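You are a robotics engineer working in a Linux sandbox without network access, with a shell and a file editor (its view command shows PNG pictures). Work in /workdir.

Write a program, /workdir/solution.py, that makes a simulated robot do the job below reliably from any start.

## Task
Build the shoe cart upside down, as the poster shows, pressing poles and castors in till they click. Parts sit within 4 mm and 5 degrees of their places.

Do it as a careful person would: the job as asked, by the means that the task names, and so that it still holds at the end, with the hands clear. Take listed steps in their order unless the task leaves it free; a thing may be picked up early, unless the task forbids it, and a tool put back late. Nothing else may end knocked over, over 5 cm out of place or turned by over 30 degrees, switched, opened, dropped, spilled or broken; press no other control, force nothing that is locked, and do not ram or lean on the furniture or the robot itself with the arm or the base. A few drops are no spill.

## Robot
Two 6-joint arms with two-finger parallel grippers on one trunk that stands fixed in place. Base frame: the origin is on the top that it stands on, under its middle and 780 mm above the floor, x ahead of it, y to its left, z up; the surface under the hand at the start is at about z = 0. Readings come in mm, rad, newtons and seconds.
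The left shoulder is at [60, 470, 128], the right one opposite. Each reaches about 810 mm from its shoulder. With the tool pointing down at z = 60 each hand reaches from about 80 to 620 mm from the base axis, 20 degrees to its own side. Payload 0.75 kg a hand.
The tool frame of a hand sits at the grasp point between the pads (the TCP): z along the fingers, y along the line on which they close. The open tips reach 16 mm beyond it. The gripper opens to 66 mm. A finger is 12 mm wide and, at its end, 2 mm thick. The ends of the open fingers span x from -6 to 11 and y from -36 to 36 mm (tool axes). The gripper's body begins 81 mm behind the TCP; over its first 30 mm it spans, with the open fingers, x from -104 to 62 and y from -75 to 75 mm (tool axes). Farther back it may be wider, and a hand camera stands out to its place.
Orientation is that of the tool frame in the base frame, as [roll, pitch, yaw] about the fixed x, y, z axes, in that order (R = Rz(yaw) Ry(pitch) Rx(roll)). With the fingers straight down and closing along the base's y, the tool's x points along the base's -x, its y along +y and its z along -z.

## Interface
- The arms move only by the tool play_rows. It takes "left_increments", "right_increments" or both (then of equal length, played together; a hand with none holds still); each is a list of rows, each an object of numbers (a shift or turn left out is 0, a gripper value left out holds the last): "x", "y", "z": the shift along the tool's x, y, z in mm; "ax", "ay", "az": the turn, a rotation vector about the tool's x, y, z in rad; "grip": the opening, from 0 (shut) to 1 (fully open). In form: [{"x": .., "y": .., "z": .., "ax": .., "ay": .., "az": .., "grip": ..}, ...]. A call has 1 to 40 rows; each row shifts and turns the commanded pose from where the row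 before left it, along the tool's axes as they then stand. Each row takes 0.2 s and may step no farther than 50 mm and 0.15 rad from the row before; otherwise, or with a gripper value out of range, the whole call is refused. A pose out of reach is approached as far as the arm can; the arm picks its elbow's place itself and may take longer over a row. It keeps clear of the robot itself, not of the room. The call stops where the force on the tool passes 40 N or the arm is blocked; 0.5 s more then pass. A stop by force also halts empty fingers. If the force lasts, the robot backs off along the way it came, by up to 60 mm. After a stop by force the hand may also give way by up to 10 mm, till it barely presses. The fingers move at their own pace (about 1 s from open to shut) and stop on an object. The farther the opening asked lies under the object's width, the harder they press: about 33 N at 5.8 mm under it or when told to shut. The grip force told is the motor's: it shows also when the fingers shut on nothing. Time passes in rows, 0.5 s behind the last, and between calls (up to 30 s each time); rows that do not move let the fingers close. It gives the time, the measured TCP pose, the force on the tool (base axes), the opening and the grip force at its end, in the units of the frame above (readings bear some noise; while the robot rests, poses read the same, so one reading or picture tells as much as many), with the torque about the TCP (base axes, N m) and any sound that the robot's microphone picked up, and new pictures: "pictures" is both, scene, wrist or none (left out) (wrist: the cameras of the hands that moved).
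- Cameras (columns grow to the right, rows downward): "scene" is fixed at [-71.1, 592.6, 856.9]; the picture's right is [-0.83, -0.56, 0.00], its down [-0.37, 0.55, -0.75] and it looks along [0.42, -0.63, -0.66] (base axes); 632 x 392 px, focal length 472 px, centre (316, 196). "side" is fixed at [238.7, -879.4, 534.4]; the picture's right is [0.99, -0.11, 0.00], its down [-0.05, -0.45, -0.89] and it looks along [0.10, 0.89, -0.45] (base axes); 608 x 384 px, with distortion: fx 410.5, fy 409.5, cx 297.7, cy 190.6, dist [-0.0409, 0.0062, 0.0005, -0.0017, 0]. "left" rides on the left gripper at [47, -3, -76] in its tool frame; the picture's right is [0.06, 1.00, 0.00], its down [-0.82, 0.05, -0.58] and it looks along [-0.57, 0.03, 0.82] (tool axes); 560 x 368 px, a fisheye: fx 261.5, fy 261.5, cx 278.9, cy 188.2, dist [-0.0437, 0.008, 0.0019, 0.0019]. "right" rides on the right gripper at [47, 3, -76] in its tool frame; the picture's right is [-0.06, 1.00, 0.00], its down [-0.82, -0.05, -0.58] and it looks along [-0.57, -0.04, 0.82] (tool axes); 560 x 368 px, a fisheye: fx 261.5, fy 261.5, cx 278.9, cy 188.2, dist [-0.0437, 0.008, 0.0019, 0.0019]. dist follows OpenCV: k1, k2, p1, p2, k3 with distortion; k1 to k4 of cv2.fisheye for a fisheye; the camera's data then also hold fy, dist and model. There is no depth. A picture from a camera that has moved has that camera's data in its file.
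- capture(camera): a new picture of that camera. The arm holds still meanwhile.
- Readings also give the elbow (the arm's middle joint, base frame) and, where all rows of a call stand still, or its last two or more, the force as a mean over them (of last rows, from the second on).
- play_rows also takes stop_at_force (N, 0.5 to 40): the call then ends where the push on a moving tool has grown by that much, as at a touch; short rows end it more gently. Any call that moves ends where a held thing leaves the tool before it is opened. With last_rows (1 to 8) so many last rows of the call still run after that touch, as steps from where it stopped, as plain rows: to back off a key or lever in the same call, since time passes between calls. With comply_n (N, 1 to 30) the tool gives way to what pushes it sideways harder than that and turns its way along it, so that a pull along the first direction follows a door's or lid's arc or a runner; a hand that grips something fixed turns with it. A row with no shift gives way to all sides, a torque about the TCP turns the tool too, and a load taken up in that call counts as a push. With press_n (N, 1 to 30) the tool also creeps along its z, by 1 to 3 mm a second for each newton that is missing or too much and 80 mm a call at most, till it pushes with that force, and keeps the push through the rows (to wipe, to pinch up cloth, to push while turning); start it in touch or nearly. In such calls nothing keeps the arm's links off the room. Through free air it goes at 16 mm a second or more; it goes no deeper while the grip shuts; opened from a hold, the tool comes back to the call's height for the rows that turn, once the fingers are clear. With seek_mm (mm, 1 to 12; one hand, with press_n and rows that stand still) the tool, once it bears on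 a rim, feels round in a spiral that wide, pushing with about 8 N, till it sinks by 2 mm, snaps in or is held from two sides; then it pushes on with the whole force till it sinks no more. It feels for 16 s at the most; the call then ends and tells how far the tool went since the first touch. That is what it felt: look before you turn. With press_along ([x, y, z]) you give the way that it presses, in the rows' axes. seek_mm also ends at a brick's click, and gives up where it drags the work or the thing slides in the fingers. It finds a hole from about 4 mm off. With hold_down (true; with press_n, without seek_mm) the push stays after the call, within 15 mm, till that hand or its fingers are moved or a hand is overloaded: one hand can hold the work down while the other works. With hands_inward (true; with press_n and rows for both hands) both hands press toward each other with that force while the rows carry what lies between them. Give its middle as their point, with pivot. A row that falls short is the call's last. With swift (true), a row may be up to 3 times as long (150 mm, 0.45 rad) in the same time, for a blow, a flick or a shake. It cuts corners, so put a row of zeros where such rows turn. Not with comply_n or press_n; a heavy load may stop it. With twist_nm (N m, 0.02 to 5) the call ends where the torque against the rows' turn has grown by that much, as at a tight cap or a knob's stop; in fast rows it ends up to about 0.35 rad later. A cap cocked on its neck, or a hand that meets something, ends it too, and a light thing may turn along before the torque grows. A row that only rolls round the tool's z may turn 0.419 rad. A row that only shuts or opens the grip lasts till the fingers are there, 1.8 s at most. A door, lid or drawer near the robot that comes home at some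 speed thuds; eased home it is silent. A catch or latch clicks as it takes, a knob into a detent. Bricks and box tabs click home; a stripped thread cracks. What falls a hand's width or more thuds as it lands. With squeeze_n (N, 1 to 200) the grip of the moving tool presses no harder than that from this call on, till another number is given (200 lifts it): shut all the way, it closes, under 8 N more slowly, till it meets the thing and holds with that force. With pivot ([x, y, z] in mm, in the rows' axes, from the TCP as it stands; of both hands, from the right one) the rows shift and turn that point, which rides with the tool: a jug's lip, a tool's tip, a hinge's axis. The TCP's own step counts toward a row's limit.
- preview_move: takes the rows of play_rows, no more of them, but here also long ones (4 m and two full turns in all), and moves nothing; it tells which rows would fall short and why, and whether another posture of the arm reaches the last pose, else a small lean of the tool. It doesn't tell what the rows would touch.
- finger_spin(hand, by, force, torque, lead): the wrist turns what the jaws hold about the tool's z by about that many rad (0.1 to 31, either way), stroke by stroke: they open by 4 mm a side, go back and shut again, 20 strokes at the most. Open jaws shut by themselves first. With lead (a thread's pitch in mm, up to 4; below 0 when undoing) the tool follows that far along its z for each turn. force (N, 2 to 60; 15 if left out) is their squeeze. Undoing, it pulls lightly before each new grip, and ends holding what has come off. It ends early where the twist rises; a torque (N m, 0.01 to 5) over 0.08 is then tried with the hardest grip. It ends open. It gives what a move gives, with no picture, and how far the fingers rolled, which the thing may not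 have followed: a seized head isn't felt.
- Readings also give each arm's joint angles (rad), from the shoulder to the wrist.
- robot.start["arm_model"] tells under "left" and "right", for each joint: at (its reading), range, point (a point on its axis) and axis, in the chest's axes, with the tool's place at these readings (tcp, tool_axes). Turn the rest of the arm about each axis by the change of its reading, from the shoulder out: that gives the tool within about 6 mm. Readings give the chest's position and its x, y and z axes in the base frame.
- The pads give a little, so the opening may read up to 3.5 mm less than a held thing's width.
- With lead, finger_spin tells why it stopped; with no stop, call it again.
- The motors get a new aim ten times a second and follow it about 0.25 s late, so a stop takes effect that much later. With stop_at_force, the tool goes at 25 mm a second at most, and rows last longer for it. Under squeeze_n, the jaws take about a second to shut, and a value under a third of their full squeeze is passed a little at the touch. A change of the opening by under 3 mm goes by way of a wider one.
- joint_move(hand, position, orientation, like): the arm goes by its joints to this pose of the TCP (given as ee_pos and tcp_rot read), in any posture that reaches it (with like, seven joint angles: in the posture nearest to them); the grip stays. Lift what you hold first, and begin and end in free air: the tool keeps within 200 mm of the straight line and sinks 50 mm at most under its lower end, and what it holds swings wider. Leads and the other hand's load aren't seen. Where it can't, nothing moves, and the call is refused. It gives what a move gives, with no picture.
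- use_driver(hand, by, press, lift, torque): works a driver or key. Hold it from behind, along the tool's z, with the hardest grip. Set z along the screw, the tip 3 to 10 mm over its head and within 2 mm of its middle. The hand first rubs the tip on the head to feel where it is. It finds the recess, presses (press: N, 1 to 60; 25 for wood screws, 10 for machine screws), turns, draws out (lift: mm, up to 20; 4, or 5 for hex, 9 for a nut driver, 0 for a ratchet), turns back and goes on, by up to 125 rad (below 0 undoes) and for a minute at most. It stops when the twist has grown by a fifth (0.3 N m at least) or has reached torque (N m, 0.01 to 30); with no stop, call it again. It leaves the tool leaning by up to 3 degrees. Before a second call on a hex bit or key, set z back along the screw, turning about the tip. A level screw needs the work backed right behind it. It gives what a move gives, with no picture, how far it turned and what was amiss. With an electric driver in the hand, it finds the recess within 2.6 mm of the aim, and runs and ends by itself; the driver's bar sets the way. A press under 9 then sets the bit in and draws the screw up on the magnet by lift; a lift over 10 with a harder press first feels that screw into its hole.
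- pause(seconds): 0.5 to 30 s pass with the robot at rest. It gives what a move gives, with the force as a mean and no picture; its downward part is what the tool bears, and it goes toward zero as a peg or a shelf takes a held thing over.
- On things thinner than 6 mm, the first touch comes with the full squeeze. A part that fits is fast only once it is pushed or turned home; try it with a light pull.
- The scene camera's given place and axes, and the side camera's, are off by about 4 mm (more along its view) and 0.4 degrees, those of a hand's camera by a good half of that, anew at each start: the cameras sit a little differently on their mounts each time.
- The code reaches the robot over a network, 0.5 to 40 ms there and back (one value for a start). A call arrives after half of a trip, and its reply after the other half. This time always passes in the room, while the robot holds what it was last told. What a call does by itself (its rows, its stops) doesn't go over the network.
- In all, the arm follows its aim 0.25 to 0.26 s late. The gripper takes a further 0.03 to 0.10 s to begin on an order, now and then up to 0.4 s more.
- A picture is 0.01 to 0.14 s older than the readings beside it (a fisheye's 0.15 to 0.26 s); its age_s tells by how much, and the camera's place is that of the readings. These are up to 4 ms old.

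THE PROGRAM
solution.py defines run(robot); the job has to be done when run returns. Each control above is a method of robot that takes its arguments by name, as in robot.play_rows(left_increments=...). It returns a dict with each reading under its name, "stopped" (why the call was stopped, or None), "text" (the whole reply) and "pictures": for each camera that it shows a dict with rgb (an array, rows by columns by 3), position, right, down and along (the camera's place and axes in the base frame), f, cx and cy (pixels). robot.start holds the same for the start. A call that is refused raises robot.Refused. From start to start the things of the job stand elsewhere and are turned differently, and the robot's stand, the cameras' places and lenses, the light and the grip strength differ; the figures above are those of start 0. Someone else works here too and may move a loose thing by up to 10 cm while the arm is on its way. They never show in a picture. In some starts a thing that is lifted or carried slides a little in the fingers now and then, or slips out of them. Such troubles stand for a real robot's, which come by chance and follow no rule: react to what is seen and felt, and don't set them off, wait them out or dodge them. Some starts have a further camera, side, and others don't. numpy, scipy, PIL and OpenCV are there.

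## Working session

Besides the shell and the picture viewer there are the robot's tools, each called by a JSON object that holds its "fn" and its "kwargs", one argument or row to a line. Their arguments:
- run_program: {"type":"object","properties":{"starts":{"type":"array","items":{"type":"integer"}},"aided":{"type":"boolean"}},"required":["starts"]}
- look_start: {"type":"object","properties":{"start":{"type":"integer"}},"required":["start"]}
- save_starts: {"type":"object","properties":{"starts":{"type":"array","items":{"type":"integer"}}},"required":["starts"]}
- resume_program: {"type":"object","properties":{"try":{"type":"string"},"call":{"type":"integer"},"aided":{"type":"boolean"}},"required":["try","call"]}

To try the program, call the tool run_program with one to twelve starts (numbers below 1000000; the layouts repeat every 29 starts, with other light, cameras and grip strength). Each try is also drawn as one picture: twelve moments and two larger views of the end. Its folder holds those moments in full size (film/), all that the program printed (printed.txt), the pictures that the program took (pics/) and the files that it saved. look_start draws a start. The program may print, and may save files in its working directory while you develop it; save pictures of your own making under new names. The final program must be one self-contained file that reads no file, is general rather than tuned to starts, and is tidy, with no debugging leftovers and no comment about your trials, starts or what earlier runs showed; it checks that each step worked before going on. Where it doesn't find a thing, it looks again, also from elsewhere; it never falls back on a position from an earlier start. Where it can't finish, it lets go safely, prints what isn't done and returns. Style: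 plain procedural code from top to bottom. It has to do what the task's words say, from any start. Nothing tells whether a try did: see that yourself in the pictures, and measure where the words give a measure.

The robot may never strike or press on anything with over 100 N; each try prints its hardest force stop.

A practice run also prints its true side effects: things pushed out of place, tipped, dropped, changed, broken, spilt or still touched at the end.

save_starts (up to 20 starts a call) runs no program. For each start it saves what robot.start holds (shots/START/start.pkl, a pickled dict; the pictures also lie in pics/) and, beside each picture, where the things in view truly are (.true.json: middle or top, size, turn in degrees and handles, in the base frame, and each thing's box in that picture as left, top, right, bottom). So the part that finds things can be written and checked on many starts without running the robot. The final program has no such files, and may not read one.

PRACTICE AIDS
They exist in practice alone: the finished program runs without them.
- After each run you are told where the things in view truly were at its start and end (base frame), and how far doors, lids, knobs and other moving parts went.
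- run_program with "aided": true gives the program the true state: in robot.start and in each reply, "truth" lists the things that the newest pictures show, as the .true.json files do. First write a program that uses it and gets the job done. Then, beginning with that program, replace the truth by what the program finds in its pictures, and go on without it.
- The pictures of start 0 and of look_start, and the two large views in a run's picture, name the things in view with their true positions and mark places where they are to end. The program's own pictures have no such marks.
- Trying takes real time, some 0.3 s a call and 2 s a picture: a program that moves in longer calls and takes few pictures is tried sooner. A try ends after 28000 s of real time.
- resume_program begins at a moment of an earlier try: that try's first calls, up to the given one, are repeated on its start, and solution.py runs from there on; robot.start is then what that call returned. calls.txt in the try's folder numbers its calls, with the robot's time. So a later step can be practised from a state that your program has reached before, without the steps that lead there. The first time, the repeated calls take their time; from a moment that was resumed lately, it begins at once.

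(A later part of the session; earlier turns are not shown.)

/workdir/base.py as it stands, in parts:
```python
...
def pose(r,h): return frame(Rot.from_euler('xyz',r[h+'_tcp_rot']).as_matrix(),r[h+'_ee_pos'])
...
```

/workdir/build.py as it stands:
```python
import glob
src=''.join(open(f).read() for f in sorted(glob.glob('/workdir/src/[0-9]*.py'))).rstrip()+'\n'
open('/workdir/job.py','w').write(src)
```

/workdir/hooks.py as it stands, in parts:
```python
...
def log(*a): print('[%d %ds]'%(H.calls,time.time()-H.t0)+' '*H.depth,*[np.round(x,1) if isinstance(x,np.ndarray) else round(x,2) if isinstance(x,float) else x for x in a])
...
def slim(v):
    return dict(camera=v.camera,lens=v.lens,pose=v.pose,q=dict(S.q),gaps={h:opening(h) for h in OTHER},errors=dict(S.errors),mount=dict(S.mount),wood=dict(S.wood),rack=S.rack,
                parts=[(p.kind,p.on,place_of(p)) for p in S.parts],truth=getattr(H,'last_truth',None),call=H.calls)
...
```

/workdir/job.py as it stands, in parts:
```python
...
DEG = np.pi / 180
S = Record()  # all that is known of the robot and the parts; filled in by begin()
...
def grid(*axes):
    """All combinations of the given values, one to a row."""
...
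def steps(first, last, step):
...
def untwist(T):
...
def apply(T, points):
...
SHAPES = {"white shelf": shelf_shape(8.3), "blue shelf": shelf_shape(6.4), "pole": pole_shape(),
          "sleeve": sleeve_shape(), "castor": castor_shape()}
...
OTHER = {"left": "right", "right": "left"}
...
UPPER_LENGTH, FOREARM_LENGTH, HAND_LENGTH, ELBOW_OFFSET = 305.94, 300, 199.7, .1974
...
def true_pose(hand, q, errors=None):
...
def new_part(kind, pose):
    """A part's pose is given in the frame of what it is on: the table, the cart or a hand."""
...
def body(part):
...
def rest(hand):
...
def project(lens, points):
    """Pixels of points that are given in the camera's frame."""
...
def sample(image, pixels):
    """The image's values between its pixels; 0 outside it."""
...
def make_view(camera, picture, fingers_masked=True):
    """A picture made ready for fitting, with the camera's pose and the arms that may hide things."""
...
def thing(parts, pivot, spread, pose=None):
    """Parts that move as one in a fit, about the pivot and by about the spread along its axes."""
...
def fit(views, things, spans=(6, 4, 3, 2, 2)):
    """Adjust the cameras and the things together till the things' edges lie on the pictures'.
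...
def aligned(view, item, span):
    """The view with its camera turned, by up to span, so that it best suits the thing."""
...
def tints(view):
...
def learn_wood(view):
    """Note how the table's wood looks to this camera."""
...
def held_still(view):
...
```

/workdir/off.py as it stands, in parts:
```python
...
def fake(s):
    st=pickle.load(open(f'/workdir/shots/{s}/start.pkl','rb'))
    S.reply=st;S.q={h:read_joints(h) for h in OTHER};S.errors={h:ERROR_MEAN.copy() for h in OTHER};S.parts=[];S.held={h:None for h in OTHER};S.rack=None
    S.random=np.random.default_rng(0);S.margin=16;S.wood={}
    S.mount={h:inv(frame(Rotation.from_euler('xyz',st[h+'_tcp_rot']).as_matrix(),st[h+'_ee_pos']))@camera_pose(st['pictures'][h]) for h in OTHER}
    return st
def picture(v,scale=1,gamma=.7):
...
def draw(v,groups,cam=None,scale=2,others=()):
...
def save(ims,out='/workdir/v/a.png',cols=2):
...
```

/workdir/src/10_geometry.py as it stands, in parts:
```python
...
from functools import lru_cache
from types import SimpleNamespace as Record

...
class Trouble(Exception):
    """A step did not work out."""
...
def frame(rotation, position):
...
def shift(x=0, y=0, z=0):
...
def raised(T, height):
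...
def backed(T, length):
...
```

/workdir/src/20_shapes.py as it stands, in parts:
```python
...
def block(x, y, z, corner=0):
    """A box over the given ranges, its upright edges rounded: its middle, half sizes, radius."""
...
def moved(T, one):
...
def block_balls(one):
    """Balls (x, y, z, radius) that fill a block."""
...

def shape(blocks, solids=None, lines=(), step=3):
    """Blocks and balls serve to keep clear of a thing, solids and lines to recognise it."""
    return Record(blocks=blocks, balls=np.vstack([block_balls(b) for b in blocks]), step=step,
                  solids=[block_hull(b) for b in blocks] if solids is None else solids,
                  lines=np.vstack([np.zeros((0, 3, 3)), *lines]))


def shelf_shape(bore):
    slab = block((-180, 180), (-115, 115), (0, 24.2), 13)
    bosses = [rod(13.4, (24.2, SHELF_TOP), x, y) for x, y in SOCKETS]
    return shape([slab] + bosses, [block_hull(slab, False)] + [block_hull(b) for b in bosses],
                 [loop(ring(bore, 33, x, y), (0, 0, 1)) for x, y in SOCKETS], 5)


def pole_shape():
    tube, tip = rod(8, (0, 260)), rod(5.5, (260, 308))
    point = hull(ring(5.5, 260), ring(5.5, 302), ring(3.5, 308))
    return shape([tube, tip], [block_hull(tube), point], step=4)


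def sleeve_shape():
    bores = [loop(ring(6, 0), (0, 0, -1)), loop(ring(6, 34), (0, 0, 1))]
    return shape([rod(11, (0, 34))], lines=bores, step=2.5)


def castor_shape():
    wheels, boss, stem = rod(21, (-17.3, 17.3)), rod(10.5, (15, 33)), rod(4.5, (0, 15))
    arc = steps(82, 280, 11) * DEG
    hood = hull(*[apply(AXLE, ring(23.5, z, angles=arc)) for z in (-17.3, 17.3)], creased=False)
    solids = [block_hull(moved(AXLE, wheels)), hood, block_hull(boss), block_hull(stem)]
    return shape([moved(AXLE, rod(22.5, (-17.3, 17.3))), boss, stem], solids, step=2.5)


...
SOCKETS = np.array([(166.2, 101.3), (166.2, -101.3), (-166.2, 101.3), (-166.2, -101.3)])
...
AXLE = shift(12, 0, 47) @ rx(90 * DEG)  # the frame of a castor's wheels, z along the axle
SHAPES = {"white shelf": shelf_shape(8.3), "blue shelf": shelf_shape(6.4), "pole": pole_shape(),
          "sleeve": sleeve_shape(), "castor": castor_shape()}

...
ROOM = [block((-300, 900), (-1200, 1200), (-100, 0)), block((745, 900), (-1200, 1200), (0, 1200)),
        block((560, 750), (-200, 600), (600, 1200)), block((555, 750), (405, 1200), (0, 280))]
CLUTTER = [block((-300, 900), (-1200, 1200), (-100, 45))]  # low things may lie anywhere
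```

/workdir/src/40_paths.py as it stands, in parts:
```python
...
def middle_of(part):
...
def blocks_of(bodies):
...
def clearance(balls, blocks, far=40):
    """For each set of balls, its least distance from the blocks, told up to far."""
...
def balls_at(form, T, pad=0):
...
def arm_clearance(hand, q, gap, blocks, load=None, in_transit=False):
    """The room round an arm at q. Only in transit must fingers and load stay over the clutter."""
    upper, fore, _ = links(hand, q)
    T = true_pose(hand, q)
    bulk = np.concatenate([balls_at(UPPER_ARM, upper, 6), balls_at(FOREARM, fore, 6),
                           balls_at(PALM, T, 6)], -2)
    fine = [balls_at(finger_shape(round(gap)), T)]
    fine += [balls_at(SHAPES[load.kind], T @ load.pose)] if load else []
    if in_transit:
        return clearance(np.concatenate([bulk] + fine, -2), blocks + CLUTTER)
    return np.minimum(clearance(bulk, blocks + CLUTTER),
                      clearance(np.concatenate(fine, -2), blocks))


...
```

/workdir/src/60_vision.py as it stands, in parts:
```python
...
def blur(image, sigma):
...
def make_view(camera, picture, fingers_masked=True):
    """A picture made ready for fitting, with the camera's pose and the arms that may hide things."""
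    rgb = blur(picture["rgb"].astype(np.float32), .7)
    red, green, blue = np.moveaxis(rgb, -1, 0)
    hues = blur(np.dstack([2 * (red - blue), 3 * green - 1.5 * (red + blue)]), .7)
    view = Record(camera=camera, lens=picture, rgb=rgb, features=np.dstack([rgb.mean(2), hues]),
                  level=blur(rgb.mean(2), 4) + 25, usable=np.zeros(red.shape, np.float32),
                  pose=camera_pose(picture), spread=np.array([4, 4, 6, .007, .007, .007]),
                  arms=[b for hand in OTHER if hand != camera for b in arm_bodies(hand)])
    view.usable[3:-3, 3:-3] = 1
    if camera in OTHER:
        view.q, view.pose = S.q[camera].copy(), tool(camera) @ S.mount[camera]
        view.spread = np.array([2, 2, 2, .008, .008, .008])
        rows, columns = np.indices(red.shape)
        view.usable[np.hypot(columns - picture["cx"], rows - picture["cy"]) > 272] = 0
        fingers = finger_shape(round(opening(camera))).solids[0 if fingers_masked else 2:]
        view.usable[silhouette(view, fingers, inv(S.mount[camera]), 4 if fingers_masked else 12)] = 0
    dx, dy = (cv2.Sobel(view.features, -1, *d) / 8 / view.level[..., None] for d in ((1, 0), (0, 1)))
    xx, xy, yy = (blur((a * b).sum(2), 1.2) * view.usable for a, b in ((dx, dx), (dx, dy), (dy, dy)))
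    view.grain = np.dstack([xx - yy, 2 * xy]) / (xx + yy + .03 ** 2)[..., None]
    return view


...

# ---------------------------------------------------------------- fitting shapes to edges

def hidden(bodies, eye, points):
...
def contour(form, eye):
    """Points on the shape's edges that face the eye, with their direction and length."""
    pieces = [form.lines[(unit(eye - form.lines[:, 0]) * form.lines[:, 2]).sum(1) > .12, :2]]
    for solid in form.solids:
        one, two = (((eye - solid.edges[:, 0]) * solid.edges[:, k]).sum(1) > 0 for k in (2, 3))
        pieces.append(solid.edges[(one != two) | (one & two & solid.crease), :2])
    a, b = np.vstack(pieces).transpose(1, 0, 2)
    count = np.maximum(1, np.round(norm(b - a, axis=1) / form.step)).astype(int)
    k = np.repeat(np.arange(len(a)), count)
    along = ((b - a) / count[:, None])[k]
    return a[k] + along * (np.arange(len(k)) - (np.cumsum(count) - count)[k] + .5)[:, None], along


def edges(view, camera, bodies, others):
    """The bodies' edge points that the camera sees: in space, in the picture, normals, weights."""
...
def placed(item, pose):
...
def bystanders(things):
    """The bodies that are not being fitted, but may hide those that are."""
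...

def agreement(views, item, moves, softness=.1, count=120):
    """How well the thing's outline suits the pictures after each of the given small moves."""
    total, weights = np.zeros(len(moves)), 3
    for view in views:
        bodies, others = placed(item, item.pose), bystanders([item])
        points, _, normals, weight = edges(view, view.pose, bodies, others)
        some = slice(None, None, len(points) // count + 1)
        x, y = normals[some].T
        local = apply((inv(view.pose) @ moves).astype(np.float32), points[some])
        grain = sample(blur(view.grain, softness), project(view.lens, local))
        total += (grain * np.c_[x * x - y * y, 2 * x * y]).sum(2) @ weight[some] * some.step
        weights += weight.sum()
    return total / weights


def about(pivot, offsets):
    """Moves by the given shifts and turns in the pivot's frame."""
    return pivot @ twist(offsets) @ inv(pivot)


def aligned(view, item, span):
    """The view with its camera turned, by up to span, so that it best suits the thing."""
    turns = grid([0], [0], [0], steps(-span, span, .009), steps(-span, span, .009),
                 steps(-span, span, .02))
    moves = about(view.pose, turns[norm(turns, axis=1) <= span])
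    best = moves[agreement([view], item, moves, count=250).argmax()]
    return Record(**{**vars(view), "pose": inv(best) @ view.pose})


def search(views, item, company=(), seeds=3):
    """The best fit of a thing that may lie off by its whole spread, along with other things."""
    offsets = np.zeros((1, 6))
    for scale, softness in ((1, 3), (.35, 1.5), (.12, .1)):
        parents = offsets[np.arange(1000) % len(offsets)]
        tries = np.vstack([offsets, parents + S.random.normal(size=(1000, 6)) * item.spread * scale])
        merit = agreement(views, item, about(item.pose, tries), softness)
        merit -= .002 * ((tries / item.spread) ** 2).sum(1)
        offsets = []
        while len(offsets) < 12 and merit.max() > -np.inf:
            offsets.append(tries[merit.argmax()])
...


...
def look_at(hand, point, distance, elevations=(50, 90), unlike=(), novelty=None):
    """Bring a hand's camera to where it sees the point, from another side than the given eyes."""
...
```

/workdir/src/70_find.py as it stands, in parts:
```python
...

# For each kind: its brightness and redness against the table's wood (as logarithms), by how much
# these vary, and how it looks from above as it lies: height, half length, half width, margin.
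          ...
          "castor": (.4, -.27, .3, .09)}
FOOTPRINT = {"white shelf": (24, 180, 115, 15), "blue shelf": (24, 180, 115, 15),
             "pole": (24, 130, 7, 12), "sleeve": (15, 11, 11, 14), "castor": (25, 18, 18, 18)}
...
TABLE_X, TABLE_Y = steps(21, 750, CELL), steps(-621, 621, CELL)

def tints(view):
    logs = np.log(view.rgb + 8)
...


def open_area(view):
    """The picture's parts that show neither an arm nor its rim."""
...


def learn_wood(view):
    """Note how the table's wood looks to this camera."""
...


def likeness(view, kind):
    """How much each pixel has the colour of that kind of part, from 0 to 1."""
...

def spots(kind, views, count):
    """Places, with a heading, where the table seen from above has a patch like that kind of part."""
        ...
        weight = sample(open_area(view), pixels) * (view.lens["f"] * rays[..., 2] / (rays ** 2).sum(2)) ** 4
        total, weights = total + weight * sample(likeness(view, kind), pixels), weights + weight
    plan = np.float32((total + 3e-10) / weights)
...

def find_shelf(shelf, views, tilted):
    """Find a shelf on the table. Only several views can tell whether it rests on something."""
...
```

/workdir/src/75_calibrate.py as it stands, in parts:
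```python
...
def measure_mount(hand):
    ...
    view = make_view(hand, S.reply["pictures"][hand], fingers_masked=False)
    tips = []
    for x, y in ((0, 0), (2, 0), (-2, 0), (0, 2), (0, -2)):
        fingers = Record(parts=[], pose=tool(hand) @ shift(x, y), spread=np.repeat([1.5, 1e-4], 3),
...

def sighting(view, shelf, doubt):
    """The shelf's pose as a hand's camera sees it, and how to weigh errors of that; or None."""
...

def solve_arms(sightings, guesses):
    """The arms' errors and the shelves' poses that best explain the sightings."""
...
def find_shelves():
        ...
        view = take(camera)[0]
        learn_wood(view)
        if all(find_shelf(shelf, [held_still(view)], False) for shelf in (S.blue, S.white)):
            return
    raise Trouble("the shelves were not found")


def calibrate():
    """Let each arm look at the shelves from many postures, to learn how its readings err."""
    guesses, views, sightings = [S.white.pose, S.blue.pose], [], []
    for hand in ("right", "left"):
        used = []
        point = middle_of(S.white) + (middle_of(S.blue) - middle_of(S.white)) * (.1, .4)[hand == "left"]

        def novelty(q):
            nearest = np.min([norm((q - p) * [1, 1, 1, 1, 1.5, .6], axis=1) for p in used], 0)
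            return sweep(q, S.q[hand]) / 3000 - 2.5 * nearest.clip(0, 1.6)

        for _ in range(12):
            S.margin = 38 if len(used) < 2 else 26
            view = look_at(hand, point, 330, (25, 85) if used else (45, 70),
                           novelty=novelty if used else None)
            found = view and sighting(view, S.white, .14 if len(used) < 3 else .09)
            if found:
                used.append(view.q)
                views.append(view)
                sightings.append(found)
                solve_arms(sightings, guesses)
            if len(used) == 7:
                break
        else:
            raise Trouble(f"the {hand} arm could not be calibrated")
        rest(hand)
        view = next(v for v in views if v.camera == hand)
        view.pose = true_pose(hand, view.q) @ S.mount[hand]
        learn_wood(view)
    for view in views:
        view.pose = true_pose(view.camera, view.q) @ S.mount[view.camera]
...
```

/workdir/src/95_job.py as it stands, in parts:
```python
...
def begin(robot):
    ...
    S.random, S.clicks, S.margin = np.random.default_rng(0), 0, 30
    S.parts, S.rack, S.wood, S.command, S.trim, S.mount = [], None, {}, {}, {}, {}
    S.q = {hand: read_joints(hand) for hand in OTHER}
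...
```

```bash
cd /workdir; cat runs/021_start0/out.txt | cut -c1-170; cat runs/021_start4/out.txt | cut -c1-170 | head -30
```

```text
[6 11s] [386.8  10.6  16. ] [386.5 275.3  16. ]
[9 21s] sight 4 right white shelf [31.3 22.8 97.7 75.1 79.7 35.9] [ 4.   6.1  2.8  3.   0.9 -0.9]
[12 27s] sight 5 right white shelf [ 54.4  20.9  76.1  24.5  39.5 125.7] [ 5.4 -2.1 -3.5 -1.1 -0.3  0.6]
[15 36s] sight 6 right white shelf [ 62.1  12.9  91.8 -18.1  64.7 -23.2] [-0.2  0.7 -0.5 -0.9 -0.2  0.8]
[18 46s] sight 7 right white shelf [  85.1   31.1   80.3  -78.8   51.8 -133.4] [ 4.9 -1.1  1.8 -0.6 -0.7 -0.2]
[21 53s] sight 8 right white shelf [ 86.7  41.5  58.2 -67.2  97.8 -38.3] [-0.7  3.  -3.2  0.6  0.  -0.2]
[24 63s] sight 9 right white shelf [ 84.5  40.1  50.6 -24.8  79.3 110.5] [ 1.4 -3.8  0.9  0.7  0.2 -0.9]
[27 71s] sight 10 right white shelf [ 41.   38.4  42.9  21.9 112.4  -5.1] [ 0.3 -1.7  3.4  1.8  0.1  0.5]
[28 74s] route 3
[31 82s] sight 11 left white shelf [ 12.2  11.4 107.6  63.9  87.5  18.7] None
[34 86s] sight 12 left white shelf [ 14.2  10.5 104.8  60.6  84.5  27. ] None
[37 89s] sight 13 left white shelf [ 15.7  13.7 101.1  57.8  90.3  17.1] None
[40 95s] sight 14 left white shelf [ 16.4  13.7 102.5  69.   82.4  63.8] [-22.5  -3.1  -1.5  -0.2   3.7   1.3]
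[40 95s] route 4
[43 104s] sight 15 left white shelf [ 19.3  16.4  92.3  11.6  69.1 -78.3] [ 1.3 -2.3 16.6 -3.1  1.1 -1.3]
[46 112s] sight 16 left white shelf [  54.1   -3.8  111.2  -35.9   29.8 -149.4] [21.4 32.6 -8.9  3.1  0.1  1. ]
[49 118s] sight 17 left white shelf [ 80.3   5.4 116.  -85.8  65.6 -59.1] [ 7.5  8.2 -6.6  0.4  0.7  0.9]
[52 128s] sight 18 left white shelf [ 62.1  -2.2 111.6  -5.   64.4  47.9] [ 4.2  1.3 -0.9 -0.4  1.   1.1]
[55 136s] sight 19 left white shelf [ 77.3  25.6  79.3 -41.1 108.5 -13.3] [-0.3  3.6 -4.9  1.   0.3 -0.5]
[58 144s] sight 20 left white shelf [ 83.6   2.9 121.  -59.3  34.1 145.5] [ 0.2 -1.2 -2.5  0.1  0.1  0.4]
[59 152s] white shelf [-4.6  0.8  0. ] 0.25 0.23 0
[59 152s] blue shelf [-6.3  1.4  0. ] 0.14 0.19 0
[59 152s] left [-1.5 -0.1  0.4  3.8  2.3  0.5] [-1.1  0.2  1.2] [1.2 2.5 1.7]
[59 152s] right [-0.3  0.2  0.6  1.8  0.9 -1.1] [-0.8  0.1  0.2] [ 0.9 -0.3 -0.2]
[59 152s] CHECKPOINT state_59.pkl
[62 160s] survey 21
[65 164s] survey 22
[68 168s] survey 23
[71 172s] survey 24
[74 176s] survey 25
[77 182s] survey 26
[80 186s] close castor sleeve [ 177. -271.   11.] 27 [ -8.2   3.2 152.9]
[80 186s] close castor sleeve [ 177. -271.   11.] None None
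[80 186s] route 4
[83 191s] close castor [ 189. -200.   21.] 28 [ -5.2   5.5 140.8]
[83 191s] close castor [ 189. -200.   21.] None None
[83 191s] route 3
[86 195s] close castor [ 269. -173.   35.] 29 [  0.4   0.2 129.2]
[86 195s] route 3
[89 200s] close castor [ 269. -173.   35.] 30 [129.8 -34.  122.2]
[89 200s] route 5
[92 206s] close castor sleeve [ 315. -223.   25.] 31 [ -2.  -26.1 135. ]
[92 206s] route 7
[95 213s] close castor sleeve [ 315. -223.   25.] 32 [-73.  117.7 132.1]
[95 213s] route 5
[98 219s] close castor [ 442. -174.   33.] 33 [ -1.   18.5 132.9]
[101 224s] close castor [ 442. -174.   33.] 34 [  40.9 -119.6  125.7]
[104 228s] close castor sleeve [ 576. -291.   11.] 35 [-11.6  37.7 155.1]
[104 228s] route 3
[107 232s] close castor sleeve [ 576. -291.   11.] 36 [ 31.6 -87.4 165. ]
[110 236s] close castor [ 591. -206.    8.] 37 [ -6.8  -2.4 161.3]
[110 236s] route 4
[113 240s] close castor [ 591. -206.    8.] 38 [  68.8 -145.3  147.6]
[113 240s] end
[6 13s] [381.9 110.8  16.9] [458.6 284.5  18.4]
[9 22s] sight 4 right white shelf [40.1 31.7 83.  77.2 73.4 43.7] [-4.4 -8.2 -3.8 -1.   2.  -0. ]
[12 29s] sight 5 right white shelf [ 70.6  28.6  70.3   4.4  41.6 127.9] [ 0.2 -3.9 -0.9 -0.5 -0.2  0.3]
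[15 38s] sight 6 right white shelf [ 66.3  30.5  64.2 -16.3  74.7 -23.1] [ 4.  -2.4 -1.6 -0.7  0.5  0.6]
[18 45s] sight 7 right white shelf [  64.1   21.9   82.7  -42.2   29.8 -116.8] None
[21 49s] sight 8 right white shelf [ 65.5  20.8  86.  -59.6  30.3 -94.4] None
[24 54s] sight 9 right white shelf [ 74.9  20.8  89.  -83.8  37.3 -85.7] None
[27 58s] sight 10 right white shelf [ 70.2  19.3  89.6 -70.8  29.4 -72.6] None
[30 62s] sight 11 right white shelf [ 66.   16.4  97.7 -62.3  30.6 -63.5] [-0.1 -3.8 -2.  -0.1  1.2 -0.6]
[33 68s] sight 12 right white shelf [  66.7    9.4  117.3 -156.3   26.2   -8. ] None
[36 72s] sight 13 right white shelf [  67.1   12.2  113.4 -143.8   31.1    6.4] None
[39 76s] sight 14 right white shelf [  60.1   19.3  113.9 -151.5   34.6   21.5] [ 0.3 -2.5 -4.  -0.3  0.7  0.4]
[42 80s] sight 15 right white shelf [ 85.6  24.8 105.6 -89.7  73.1   0.6] None
Traceback (most recent call last):
  File "/workdir/hooks.py", line 41, in guarded
    try: f()
         ~^^
  File "solution.py", line 9, in go
    job.begin(robot);job.find_shelves();log(middle_of(S.white),middle_of(S.blue));job.calibrate()
                                                                                  ~~~~~~~~~~~~~^^
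  File "/workdir/job.py", line 1056, in calibrate
    raise Trouble(f"the {hand} arm could not be calibrated")
job.Trouble: the right arm could not be calibrated
[42 80s] end
```

```bash
cd /workdir; cat >> off.py <<'E'
def load(run,n,parts=True):
    d=pickle.load(open(glob.glob(f'/workdir/runs/{run}/views/%03d.pkl'%n)[0],'rb'))
    S.q=d['q'];S.errors=d['errors'];S.mount=d['mount'];S.wood=d['wood'];S.rack=d['rack'];S.reply={h+'_finger_gap':d['gaps'][h] for h in OTHER}
    S.held={h:None for h in OTHER};S.random=getattr(S,'random',None) or np.random.default_rng(0);S.margin=18
    if parts:
        S.parts=[]
        for k,on,T in d['parts']: new_part(k,T).was=on
        if S.parts: S.white,S.blue=S.parts[:2]
    v=make_view(d['camera'],d['lens']);v.truth=d['truth'];v.n=n;return v
E
cat > t11.py <<'E'
from off import *
ims=[]
for run,n in [('021_start0',11),('021_start0',13),('021_start0',14),('021_start4',7),('021_start4',9),('021_start4',15)]:
    v=load(run,n);item=thing([S.white],S.white.pose,np.repeat([15,.05],3));a=aligned(v,item,.14)
    f=fit([held_still(a)],[item],(10,8,6,4,3,2,2));print(f.scores,f.tally,untwist(inv(v.pose)@a.pose)[3:]/DEG)
    ims.append(draw(v,[[(SHAPES['white shelf'],f.cameras[0]@inv(f.cameras[0])@f.places[0])],[(SHAPES['white shelf'],a.pose@inv(v.pose)@S.white.pose)]][:1],f.cameras[0],1,[body(S.blue)]))
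save(ims,cols=3)
E
python t11.py
```

```text
[0.42] [[[ 94.93 225.39]]] [ 4.41 -3.32 -0.  ]
[0.38] [[[ 91.88 237.52]]] [ 3.9  -3.84  1.15]
[0.58] [[[ 94.23 158.93]]] [ 1.32  2.86 -2.29]
[0.54] [[[ 87.51 159.91]]] [-0.74  0.8   0.  ]
[0.36] [[[ 39.27 107.2 ]]] [ 1.83 -5.9   2.29]
[0.52] [[[ 82.33 155.74]]] [-0.23  2.35 -4.58]
```

View /workdir/v/a.png

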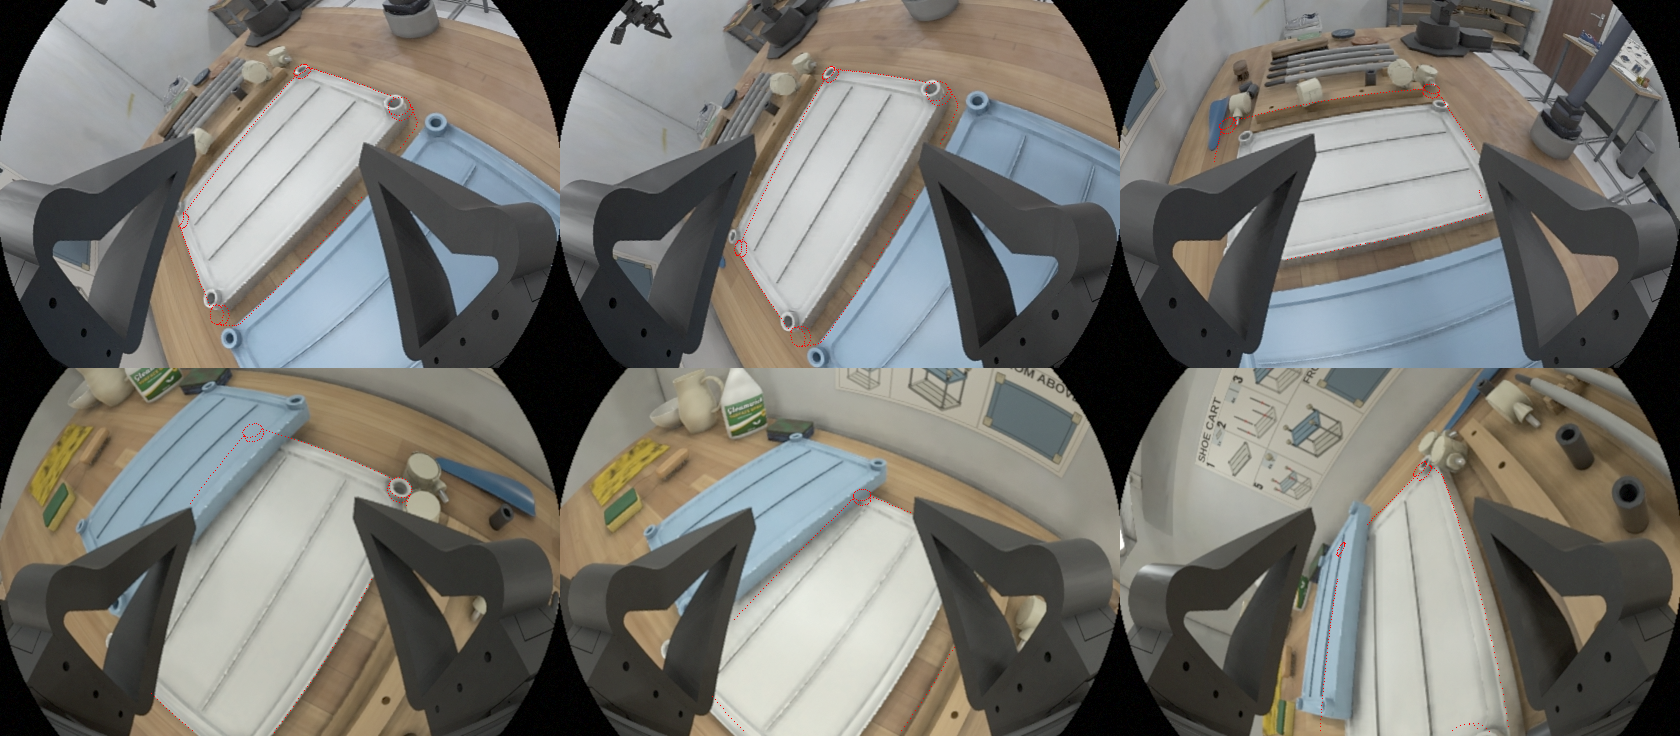

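```bash
cd /workdir; cat > t12.py <<'E'
from off import *
ims=[]
for n in list(range(1,11))+list(range(17,27)):
    v=load('021_start0',26);E=S.errors;W,B=S.white.pose,S.blue.pose
    v=load('021_start0',n,False)
    if v.camera=='scene': continue
    v.pose=true_pose(v.camera,v.q,E[v.camera])@S.mount[v.camera];t=tints(v);out=[]
    for T in (W,B):
        px=project(v.lens,apply(inv(v.pose)@T,grid(steps(-140,140,20),steps(-80,80,20),[20])));x=sample(t,px)[sample(v.usable,px)>.9];out.append(np.median(x,0) if len(x) else None)
    try: learn_wood(v)
    except Exception: pass
    print(n,v.camera,S.wood.get(v.camera),*out)
    if n in (6,8,18,25):
        for p in (S.white,S.blue):
            f=fit([held_still(v)],[thing([p],p.pose,np.repeat([15,.05],3))]);P=grid(steps(-190,190,.5),steps(-125,125,.5),[20]).reshape(761,501,3)
            im=sample(v.lens['rgb'].astype(np.float32),project(v.lens,apply(inv(v.pose)@f.places[0],P)));ims.append(((im/255)**.7*255).astype(np.uint8).transpose(1,0,2))
save([ims[k] for k in (0,2,4,5)],cols=2)
E
python t12.py
```

```text
1 left [4.64 0.48] [ 5.36 -0.01] [ 5.2  -0.34]
2 right [4.24 0.46] [ 5.06 -0.03] [ 4.91 -0.38]
4 right [4.52 0.46] [ 5.18 -0.03] [ 4.94 -0.4 ]
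5 right [4.51 0.44] [ 5.18 -0.04] [ 4.95 -0.41]
6 right [4.43 0.45] [ 5.12 -0.03] [ 4.92 -0.4 ]
7 right [4.45 0.43] [ 5.06 -0.03] [ 4.93 -0.4 ]
8 right [4.5  0.45] [ 5.17 -0.03] [ 4.99 -0.4 ]
9 right [4.46 0.43] [ 5.08 -0.03] [ 4.93 -0.4 ]
10 right [4.55 0.47] [ 5.19 -0.03] [ 4.99 -0.4 ]
17 left [4.6  0.49] [ 5.28 -0.01] [ 5.09 -0.36]
18 left [4.43 0.47] [ 5.09 -0.01] [ 4.87 -0.37]
19 left [4.47 0.47] [ 5.15 -0.01] [ 5.   -0.38]
20 left [4.5 0.4] [ 5.19 -0.01] [ 4.99 -0.35]
21 right [4.49 0.48] None [ 4.9  -0.39]
22 right [4.11 0.45] [ 4.99 -0.03] None
23 right [4.32 0.47] None None
24 right [4.51 0.46] [ 5.09 -0.03] None
25 right [4.42 0.42] [ 5.1  -0.03] None
26 right [4.51 0.47] [ 5.2  -0.04] None
```

View /workdir/v/a.png

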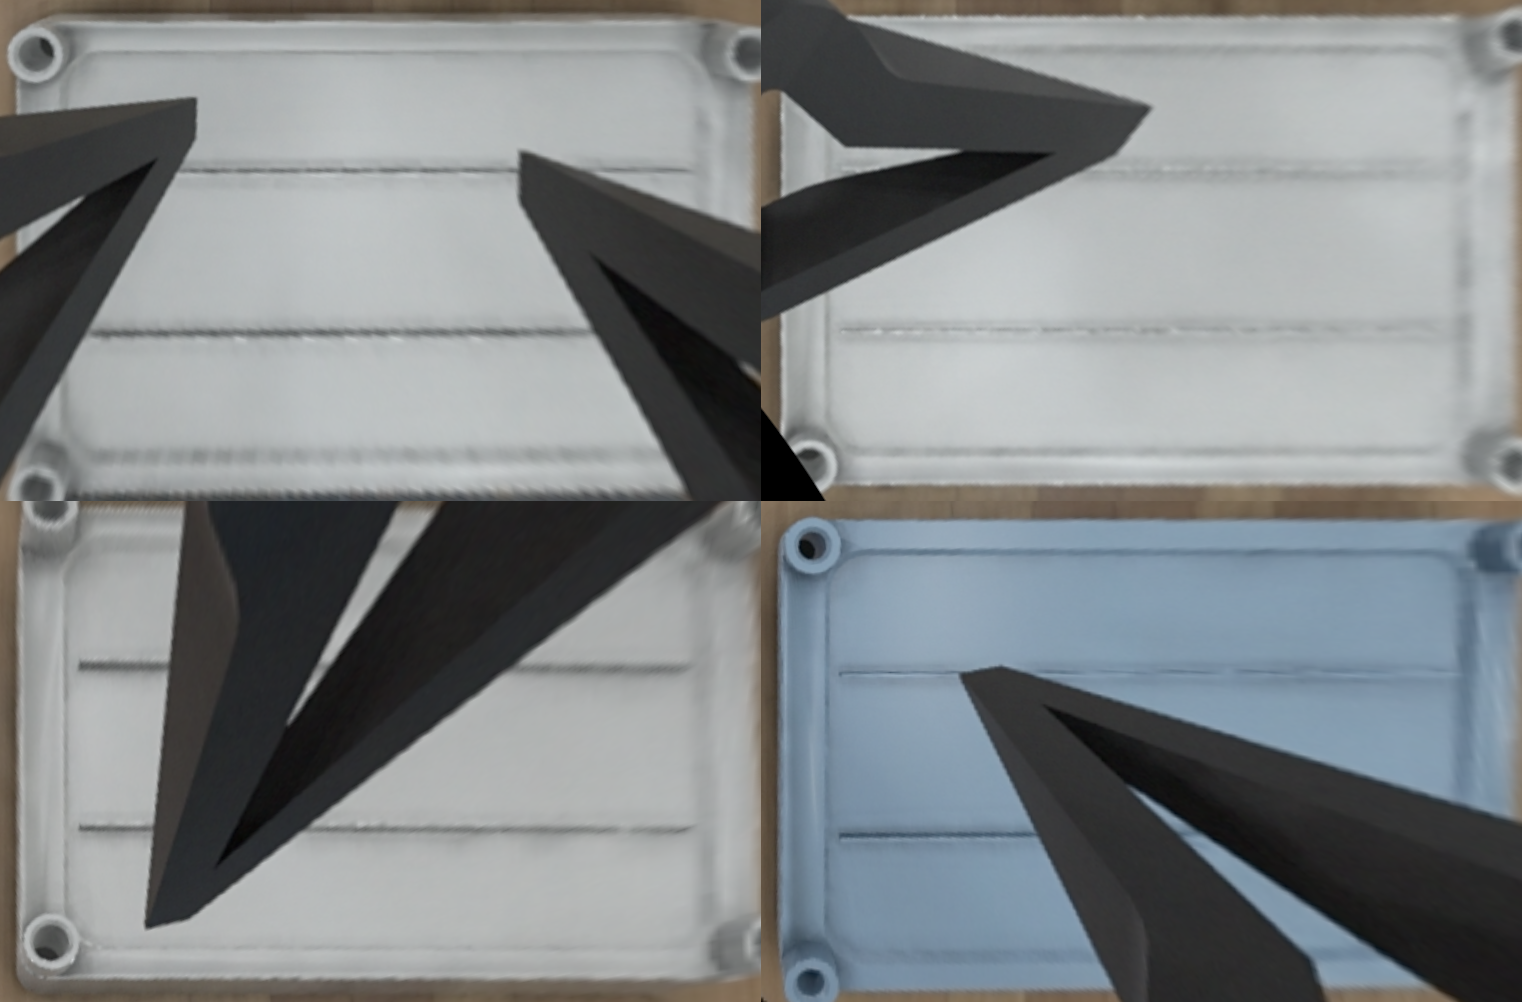

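```bash
cd /workdir/src
python - <<'E'
import re
s=open('20_shapes.py').read()
s=s.replace('''def shape(blocks, solids=None, lines=(), step=3):
    """Blocks and balls serve to keep clear of a thing, solids and lines to recognise it."""
    return Record(blocks=blocks, balls=np.vstack([block_balls(b) for b in blocks]), step=step,
''','''def shape(blocks, solids=None, lines=(), step=3, colour=None):
    """Blocks and balls serve to keep clear of a thing, the rest to recognise it."""
    return Record(blocks=blocks, balls=np.vstack([block_balls(b) for b in blocks]),
                  step=step, colour=colour,
''')
s=s.replace('def shelf_shape(bore):','def shelf_shape(bore, colour):').replace('for x, y in SOCKETS], 5)','for x, y in SOCKETS], 5, colour)')
s=s.replace('point], step=4)','point], step=4, colour=GREY)').replace('lines=bores, step=2.5)','lines=bores, step=2.5, colour=BLACK)').replace('solids, step=2.5)','solids, step=2.5, colour=CREAM)')
s=s.replace('''SHAPES = {"white shelf": shelf_shape(8.3), "blue shelf": shelf_shape(6.4), "pole": pole_shape(),
          "sleeve": sleeve_shape(), "castor": castor_shape()}''','''# Colours: brightness and redness against the white shelf, as logarithms, and how far each varies.
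WHITE, BLUE, GREY = (-.1, .02, .4, .13), (-.2, -.35, .45, .17), (-.6, .03, .3, .13)
BLACK, CREAM, WOOD = (-1.8, .06, .45, .22), (-.35, .23, .4, .1), (-.68, .49)
SHAPES = {"white shelf": shelf_shape(8.3, WHITE), "blue shelf": shelf_shape(6.4, BLUE),
          "pole": pole_shape(), "sleeve": sleeve_shape(), "castor": castor_shape()}''')
s=s.replace('''CLUTTER = [block((-300, 900), (-1200, 1200), (-100, 45))]  # low things may lie anywhere
''','')
open('20_shapes.py','w').write(s)

s=open('40_paths.py').read()
s=s.replace('blocks + CLUTTER','blocks + clutter').replace('''    T = true_pose(hand, q)
    bulk''','''    T, clutter = true_pose(hand, q), [moved(shift(z=S.clutter_height), ROOM[0])]
    bulk''')
open('40_paths.py','w').write(s)

s=open('60_vision.py').read()
s=s.replace('''level=blur(rgb.mean(2), 4) + 25, usable''','''tints=np.dstack([np.log(rgb + 8).mean(2), np.log((red + 8) / (blue + 8))]),
                  level=blur(rgb.mean(2), 4) + 25, fields={}, usable''')
s=s.replace('''# ---------------------------------------------------------------- fitting shapes to edges
''','''def likeness(view, colour):
    """How much each pixel has the colour, from 0 to 1."""
    off = np.float32((view.tints - S.white_tint[view.camera] - colour[:2]) / colour[2:])
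    return np.exp(-.3 * (off ** 2).sum(2) ** 1.5)


def edge_field(view, colour, softness):
    """For each pixel the grain of the picture's edges, and the way in which the colour ends."""
    if (colour, softness) not in view.fields:
        like = blur(likeness(view, colour), 1.2)
        fall = np.dstack([-.35 * cv2.Sobel(like, -1, *d) * view.usable for d in ((1, 0), (0, 1))])
        view.fields[colour, softness] = blur(np.dstack([view.grain, fall]), softness)
    return view.fields[colour, softness]


# ---------------------------------------------------------------- fitting shapes to edges
''')
s=s.replace('''        pieces.append(solid.edges[(one != two) | (one & two & solid.crease), :2])
''','''        ends = solid.edges[(one != two) | (one & two & solid.crease), :2]
        inward = (np.cross(ends[:, 1] - ends[:, 0], eye - ends[:, 0]) * (solid.middle - ends[:, 0])).sum(1)
        pieces.append(np.where(inward[:, None, None] > 0, ends, ends[:, ::-1]))
''')
s=s.replace('''    """Points on the shape's edges that face the eye, with their direction and length."""''','''    """Points on the shape's edges that face the eye, and the steps along them, anticlockwise."""''')
i=s.index('def agreement');j=s.index('def about')
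s=s[:i]+'''def agreement(views, item, moves, softness=.1, count=100):
    """How well the thing's outline suits edges and colours after each of the given small moves."""
    total, weights = np.zeros(len(moves)), 3
    bodies, others = placed(item, item.pose), bystanders([item])
    for view, colour in product(views, {form.colour: None for form, _ in bodies}):
        own = [b for b in bodies if b[0].colour == colour]
        points, _, normals, weight = edges(view, view.pose, own, bodies + others)
        some = slice(None, None, len(points) // count + 1)
        x, y = normals[some].T
        pixels = project(view.lens, apply(inv(view.pose) @ moves, points[some]))
        field = sample(edge_field(view, colour, softness), pixels)
        expected = np.c_[x * x - y * y, 2 * x * y, x, y] * weight[some, None] * some.step
        total += field.reshape(len(moves), -1) @ expected.ravel()
        weights += weight.sum()
    return total / weights


'''+s[j:]
i=s.index('def aligned');j=s.index('def search')
s=s[:i]+'''def aligned(view, item, span):
    """The view with its hand turned at the wrist, by up to span, so that it best suits the thing."""
    turns = grid([0], [0], [0], *[steps(-span, span, .011)] * 2, steps(-span, span, .02))
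    wrist = backed(view.pose @ inv(S.mount[view.camera]), HAND_LENGTH)
    moves = about(frame(view.pose[:3, :3], wrist[:3, 3]), turns[norm(turns, axis=1) <= span])
    best = moves[agreement([view], item, moves, 2.5).argmax()]
    return Record(**{**vars(view), "pose": inv(best) @ view.pose})


'''+s[j:]
s=s.replace('((1, 3), (.35, 1.5), (.12, .1))','((1, 2.5), (.35, 1.2), (.12, .1))')
open('60_vision.py','w').write(s)

s=open('10_geometry.py').read()
s=s.replace('from types import','from itertools import product\nfrom types import')
open('10_geometry.py','w').write(s)

s=open('70_find.py').read()
i=s.index('# For each kind');j=s.index('FOOTPRINT =')
s=s[:i]+'# How each kind looks from above as it lies: height, half length, half width, free margin.\n'+s[j:]
i=s.index('def tints');j=s.index('def open_area');s=s[:i]+s[j:]
i=s.index('def learn_wood');j=s.index('def spots')
s=s[:i]+'''def tints_at(view, points):
    pixels = project(view.lens, apply(inv(view.pose), points))
    return sample(view.tints, pixels)[sample(open_area(view), pixels) > .9]


def guess_white(view):
    """Tell from the table's wood how white will look to this camera."""
    tints = tints_at(view, grid(TABLE_X[30:-10:4], TABLE_Y[::4], [0]))
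    wood = tints[tints[:, 1] >= np.percentile(tints[:, 1], 60)]
    S.white_tint[view.camera] = np.median(wood, 0) - WOOD


def learn_white(views):
    """Note how the white shelf looks in one camera's views."""
    deck = apply(S.white.pose, grid(steps(-140, 140, 20), steps(-80, 40, 20), [20]))
    S.white_tint[views[0].camera] = np.median(np.vstack([tints_at(v, deck) for v in views]), 0)


'''+s[j:]
s=s.replace('sample(likeness(view, kind), pixels)','sample(likeness(view, SHAPES[kind].colour), pixels)')
i=s.index('def find_shelf')
s=s[:i]+'''def find_shelf(shelf, views):
    """Find a shelf on the table. It is level, unless it would then run into the other one."""
    other, fits = blocks_of([body(S.blue if shelf is S.white else S.white)]), []
    for spot in spots(shelf.kind, views, 2):
        pose = raised(spot, -spot[2, 3])
        found = search(views, thing([shelf], pose, (8, 8, .5, .002, .002, .03), pose))
        if shelf is S.blue and clearance(balls_at(SHAPES[shelf.kind], found.places[0]), other) < -8:
            pose = raised(found.places[0], 14)
            found = search(views, thing([shelf], pose, (8, 8, 3, .08, .04, .03), pose))
        fits.append(found)
    best = max(fits, key=lambda f: f.tally[..., 0].sum(), default=None)
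    if not best or best.scores[0] < .35:
        return False
    shelf.pose = best.places[0]
    return True


'''
open('70_find.py','w').write(s)

s=open('75_calibrate.py').read()
s=s.replace('''    tips = []
''','''    guess_white(view)
    tips = []
''')
i=s.index('def sighting');j=s.index('def solve_arms')
s=s[:i]+'''def sightings_in(view, doubt):
    """The shelves' poses as a hand's camera sees them, and how to weigh errors of these."""
    view.pose = true_pose(view.camera, view.q) @ S.mount[view.camera]
    both = thing([S.white, S.blue], S.white.pose, np.full(6, 1e-4))
    loose = Record(**{**vars(aligned(view, both, doubt)), "spread": np.repeat([10, .05], 3)})
    loose.pose, result = fit([loose], [both], (10, 8, 6, 4)).cameras[0], []
    for shelf in both.parts:
        found = fit([held_still(loose)], [thing([shelf], shelf.pose, np.repeat([10, .04], 3))])
        if found.scores[0] > .55 and found.tally[0, 0, 0] > 35:
            covariance = 6 * found.covariance[6:, 6:] + np.diag(np.repeat([1.3, .004], 3) ** 2)
            result.append(Record(view=view, shelf=shelf, seen=inv(found.cameras[0]) @ found.places[0],
                                 weights=np.linalg.cholesky(inv(covariance)).T))
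    return result


'''+s[j:]
s=s.replace('''        learn_wood(view)
        if all(find_shelf(shelf, [held_still(view)], False) for shelf in (S.blue, S.white)):
            return
''','''        guess_white(view)
        if all(find_shelf(shelf, [held_still(view)]) for shelf in (S.white, S.blue, S.white)):
            learn_white([view])
            return
''')
i=s.index('def calibrate')
s=s[:i]+'''def calibrate():
    """Let each arm look at the shelves from many postures, to learn how its readings err."""
    guesses, views, sightings = [S.white.pose, S.blue.pose], {hand: [] for hand in OTHER}, []
    for hand, share in (("left", .5), ("right", .15)):
        point, tried = middle_of(S.white) * (1 - share) + middle_of(S.blue) * share, []

        def novelty(q):
            apart = [norm((q - p) * [1, 1, 1, 1, 1.5, .6], axis=1) for p in tried]
            return -2.5 * np.min(apart, 0).clip(0, 1.5) if tried else 0

        while len(views[hand]) < 6 and len(tried) < 12:
            known = len(views[hand]) >= 2
            S.margin = 26 if known else 38
            view = look_at(hand, point, 330, (25, 85) if known else (50, 80), novelty=novelty)
            tried.append(S.q[hand])
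            found = sightings_in(view, .09 if known else .15) if view else []
            if found:
                views[hand].append(view)
                sightings += found
                solve_arms(sightings, guesses)
        if len(views[hand]) < 4:
            raise Trouble(f"the {hand} arm could not be calibrated")
        rest(hand)
    solve_arms([s for hand in OTHER for v in views[hand] for s in sightings_in(v, .03)], guesses)
    for hand in OTHER:
        learn_white(views[hand])
    S.margin = 18


'''
open('75_calibrate.py','w').write(s)
s=open('95_job.py').read()
s=s.replace('S.wood,','S.white_tint,').replace('''    S.parts, S.rack,''','''    S.clutter_height = 85  # till the parts are found, they may stand anywhere
    S.parts, S.rack,''')
open('95_job.py','w').write(s)
E
cd ..; sed -i "s/wood=dict(S.wood)/white=dict(S.white_tint)/" hooks.py; sed -i "s/S.wood={}/S.white_tint={};S.clutter_height=45/; s/S.wood=d\['wood'\]/S.white_tint=d.get('white',{'left':np.array([5.18,-.01]),'right':np.array([5.13,-.03])});S.clutter_height=45/" off.py
cat > t11.py <<'E'
from off import *
ims=[]
for run,n in [('021_start0',11),('021_start0',13),('021_start0',14),('021_start4',7),('021_start4',9),('021_start4',15)]:
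    v=load(run,3);guess_white(v);W=S.white_tint['scene']
    if 'start4' in run:
        v=load(run,2);guess_white(v);R=S.white_tint['right'];v=load(run,3);S.white_tint['scene']=W
        for p in (S.white,S.blue,S.white): find_shelf(p,[held_still(v)])
        print(middle_of(S.white),middle_of(S.blue),np.degrees(np.arccos(S.blue.pose[2,2])));v=load(run,n,False);S.white_tint['right']=R
    else: v=load(run,n)
    t=time.time();ss=sightings_in(v,.15);print([s.shelf.kind for s in ss],time.time()-t)
    ims.append(draw(v,[[(SHAPES[s.shelf.kind],v.pose@s.seen)] for s in ss],None,1))
save(ims,cols=3)
E
python t11.py
```

```text
['white shelf', 'blue shelf'] 0.17008042335510254
['white shelf', 'blue shelf'] 0.12823987007141113
['blue shelf'] 0.1042323112487793
[381.86 110.64  17.02] [456.82 287.79  30.37] 5.809419171372792
['white shelf', 'blue shelf'] 0.11301875114440918
[381.74 111.07  17.26] [457.29 287.21  27.66] 6.408386795260715
['white shelf', 'blue shelf'] 0.1032710075378418
[381.74 111.25  17.41] [457.04 287.53  28.94] 6.183794524282537
[] 0.1279466152191162
```

View /workdir/v/a.png

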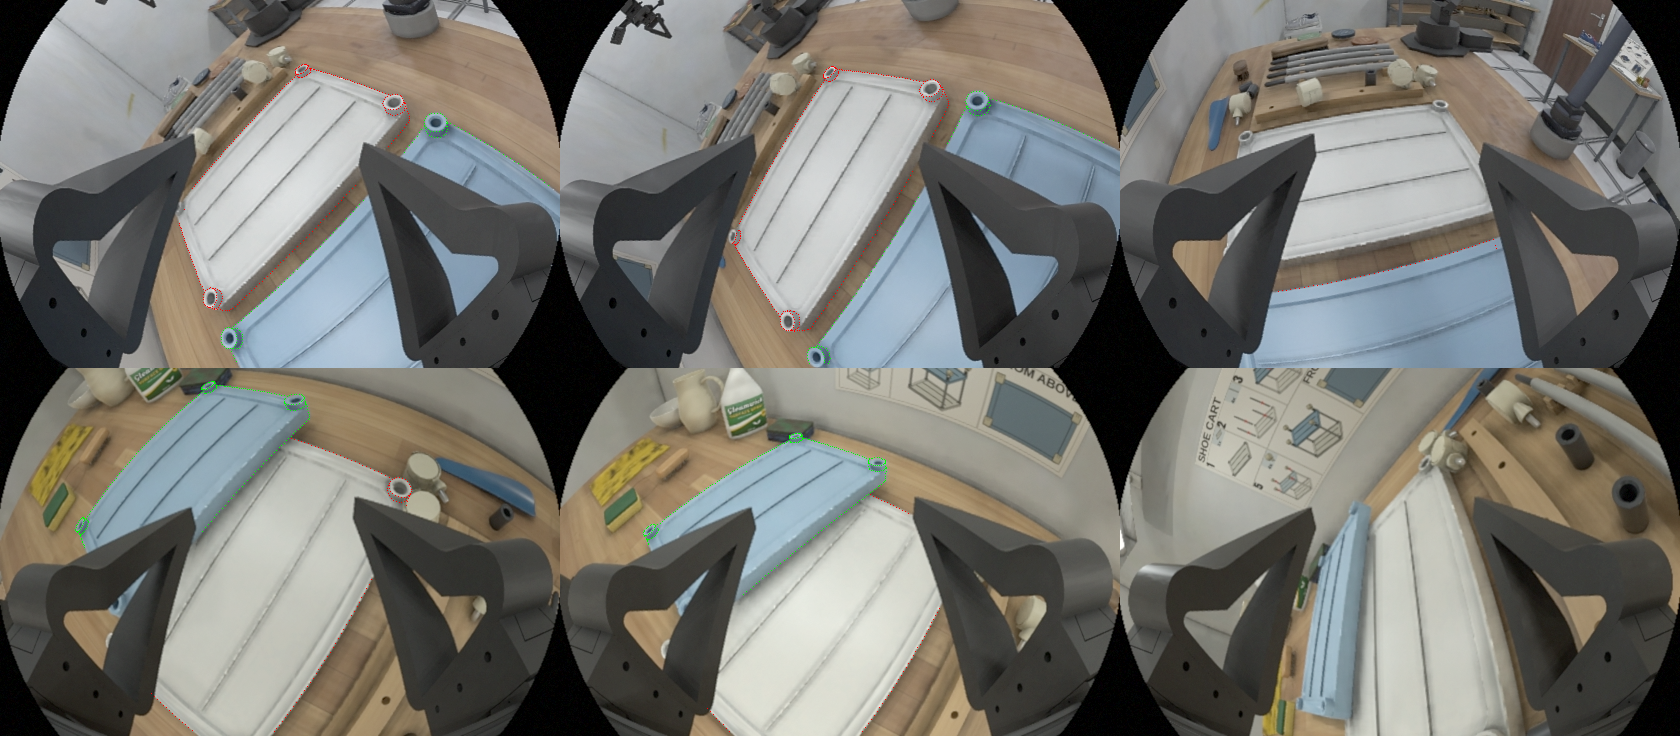

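```bash
cd /workdir; cat > t13.py <<'E'
from off import *
v=load('021_start0',11);ss=sightings_in(v,.15)
for s in ss:
    b=[(SHAPES[s.shelf.kind],v.pose@s.seen)];P,px,n,w=edges(v,v.pose,b,[]);f=sample(edge_field(v,b[0][0].colour,.1),px);x,y=n.T
    print((f*np.c_[x*x-y*y,2*x*y,x,y]).T@w/w.sum())
ims=[picture(v)]+[(likeness(v,c)*255).astype(np.uint8) for c in (WHITE,BLUE)]
v=load('021_start0',25);ims+=[picture(v)]+[(likeness(v,c)*255).astype(np.uint8) for c in (CREAM,BLACK)]
v=load('021_start0',22);ims+=[picture(v)]+[(likeness(v,c)*255).astype(np.uint8) for c in (GREY,BLACK)]
v=load('021_start0',38);ims+=[picture(v)]+[(likeness(v,c)*255).astype(np.uint8) for c in (CREAM,BLACK)]
save(ims,cols=3)
E
python t13.py
```

```text
[ 0.25  0.54 -0.19 -0.18]
[ 0.22  0.66 -0.24 -0.28]
```

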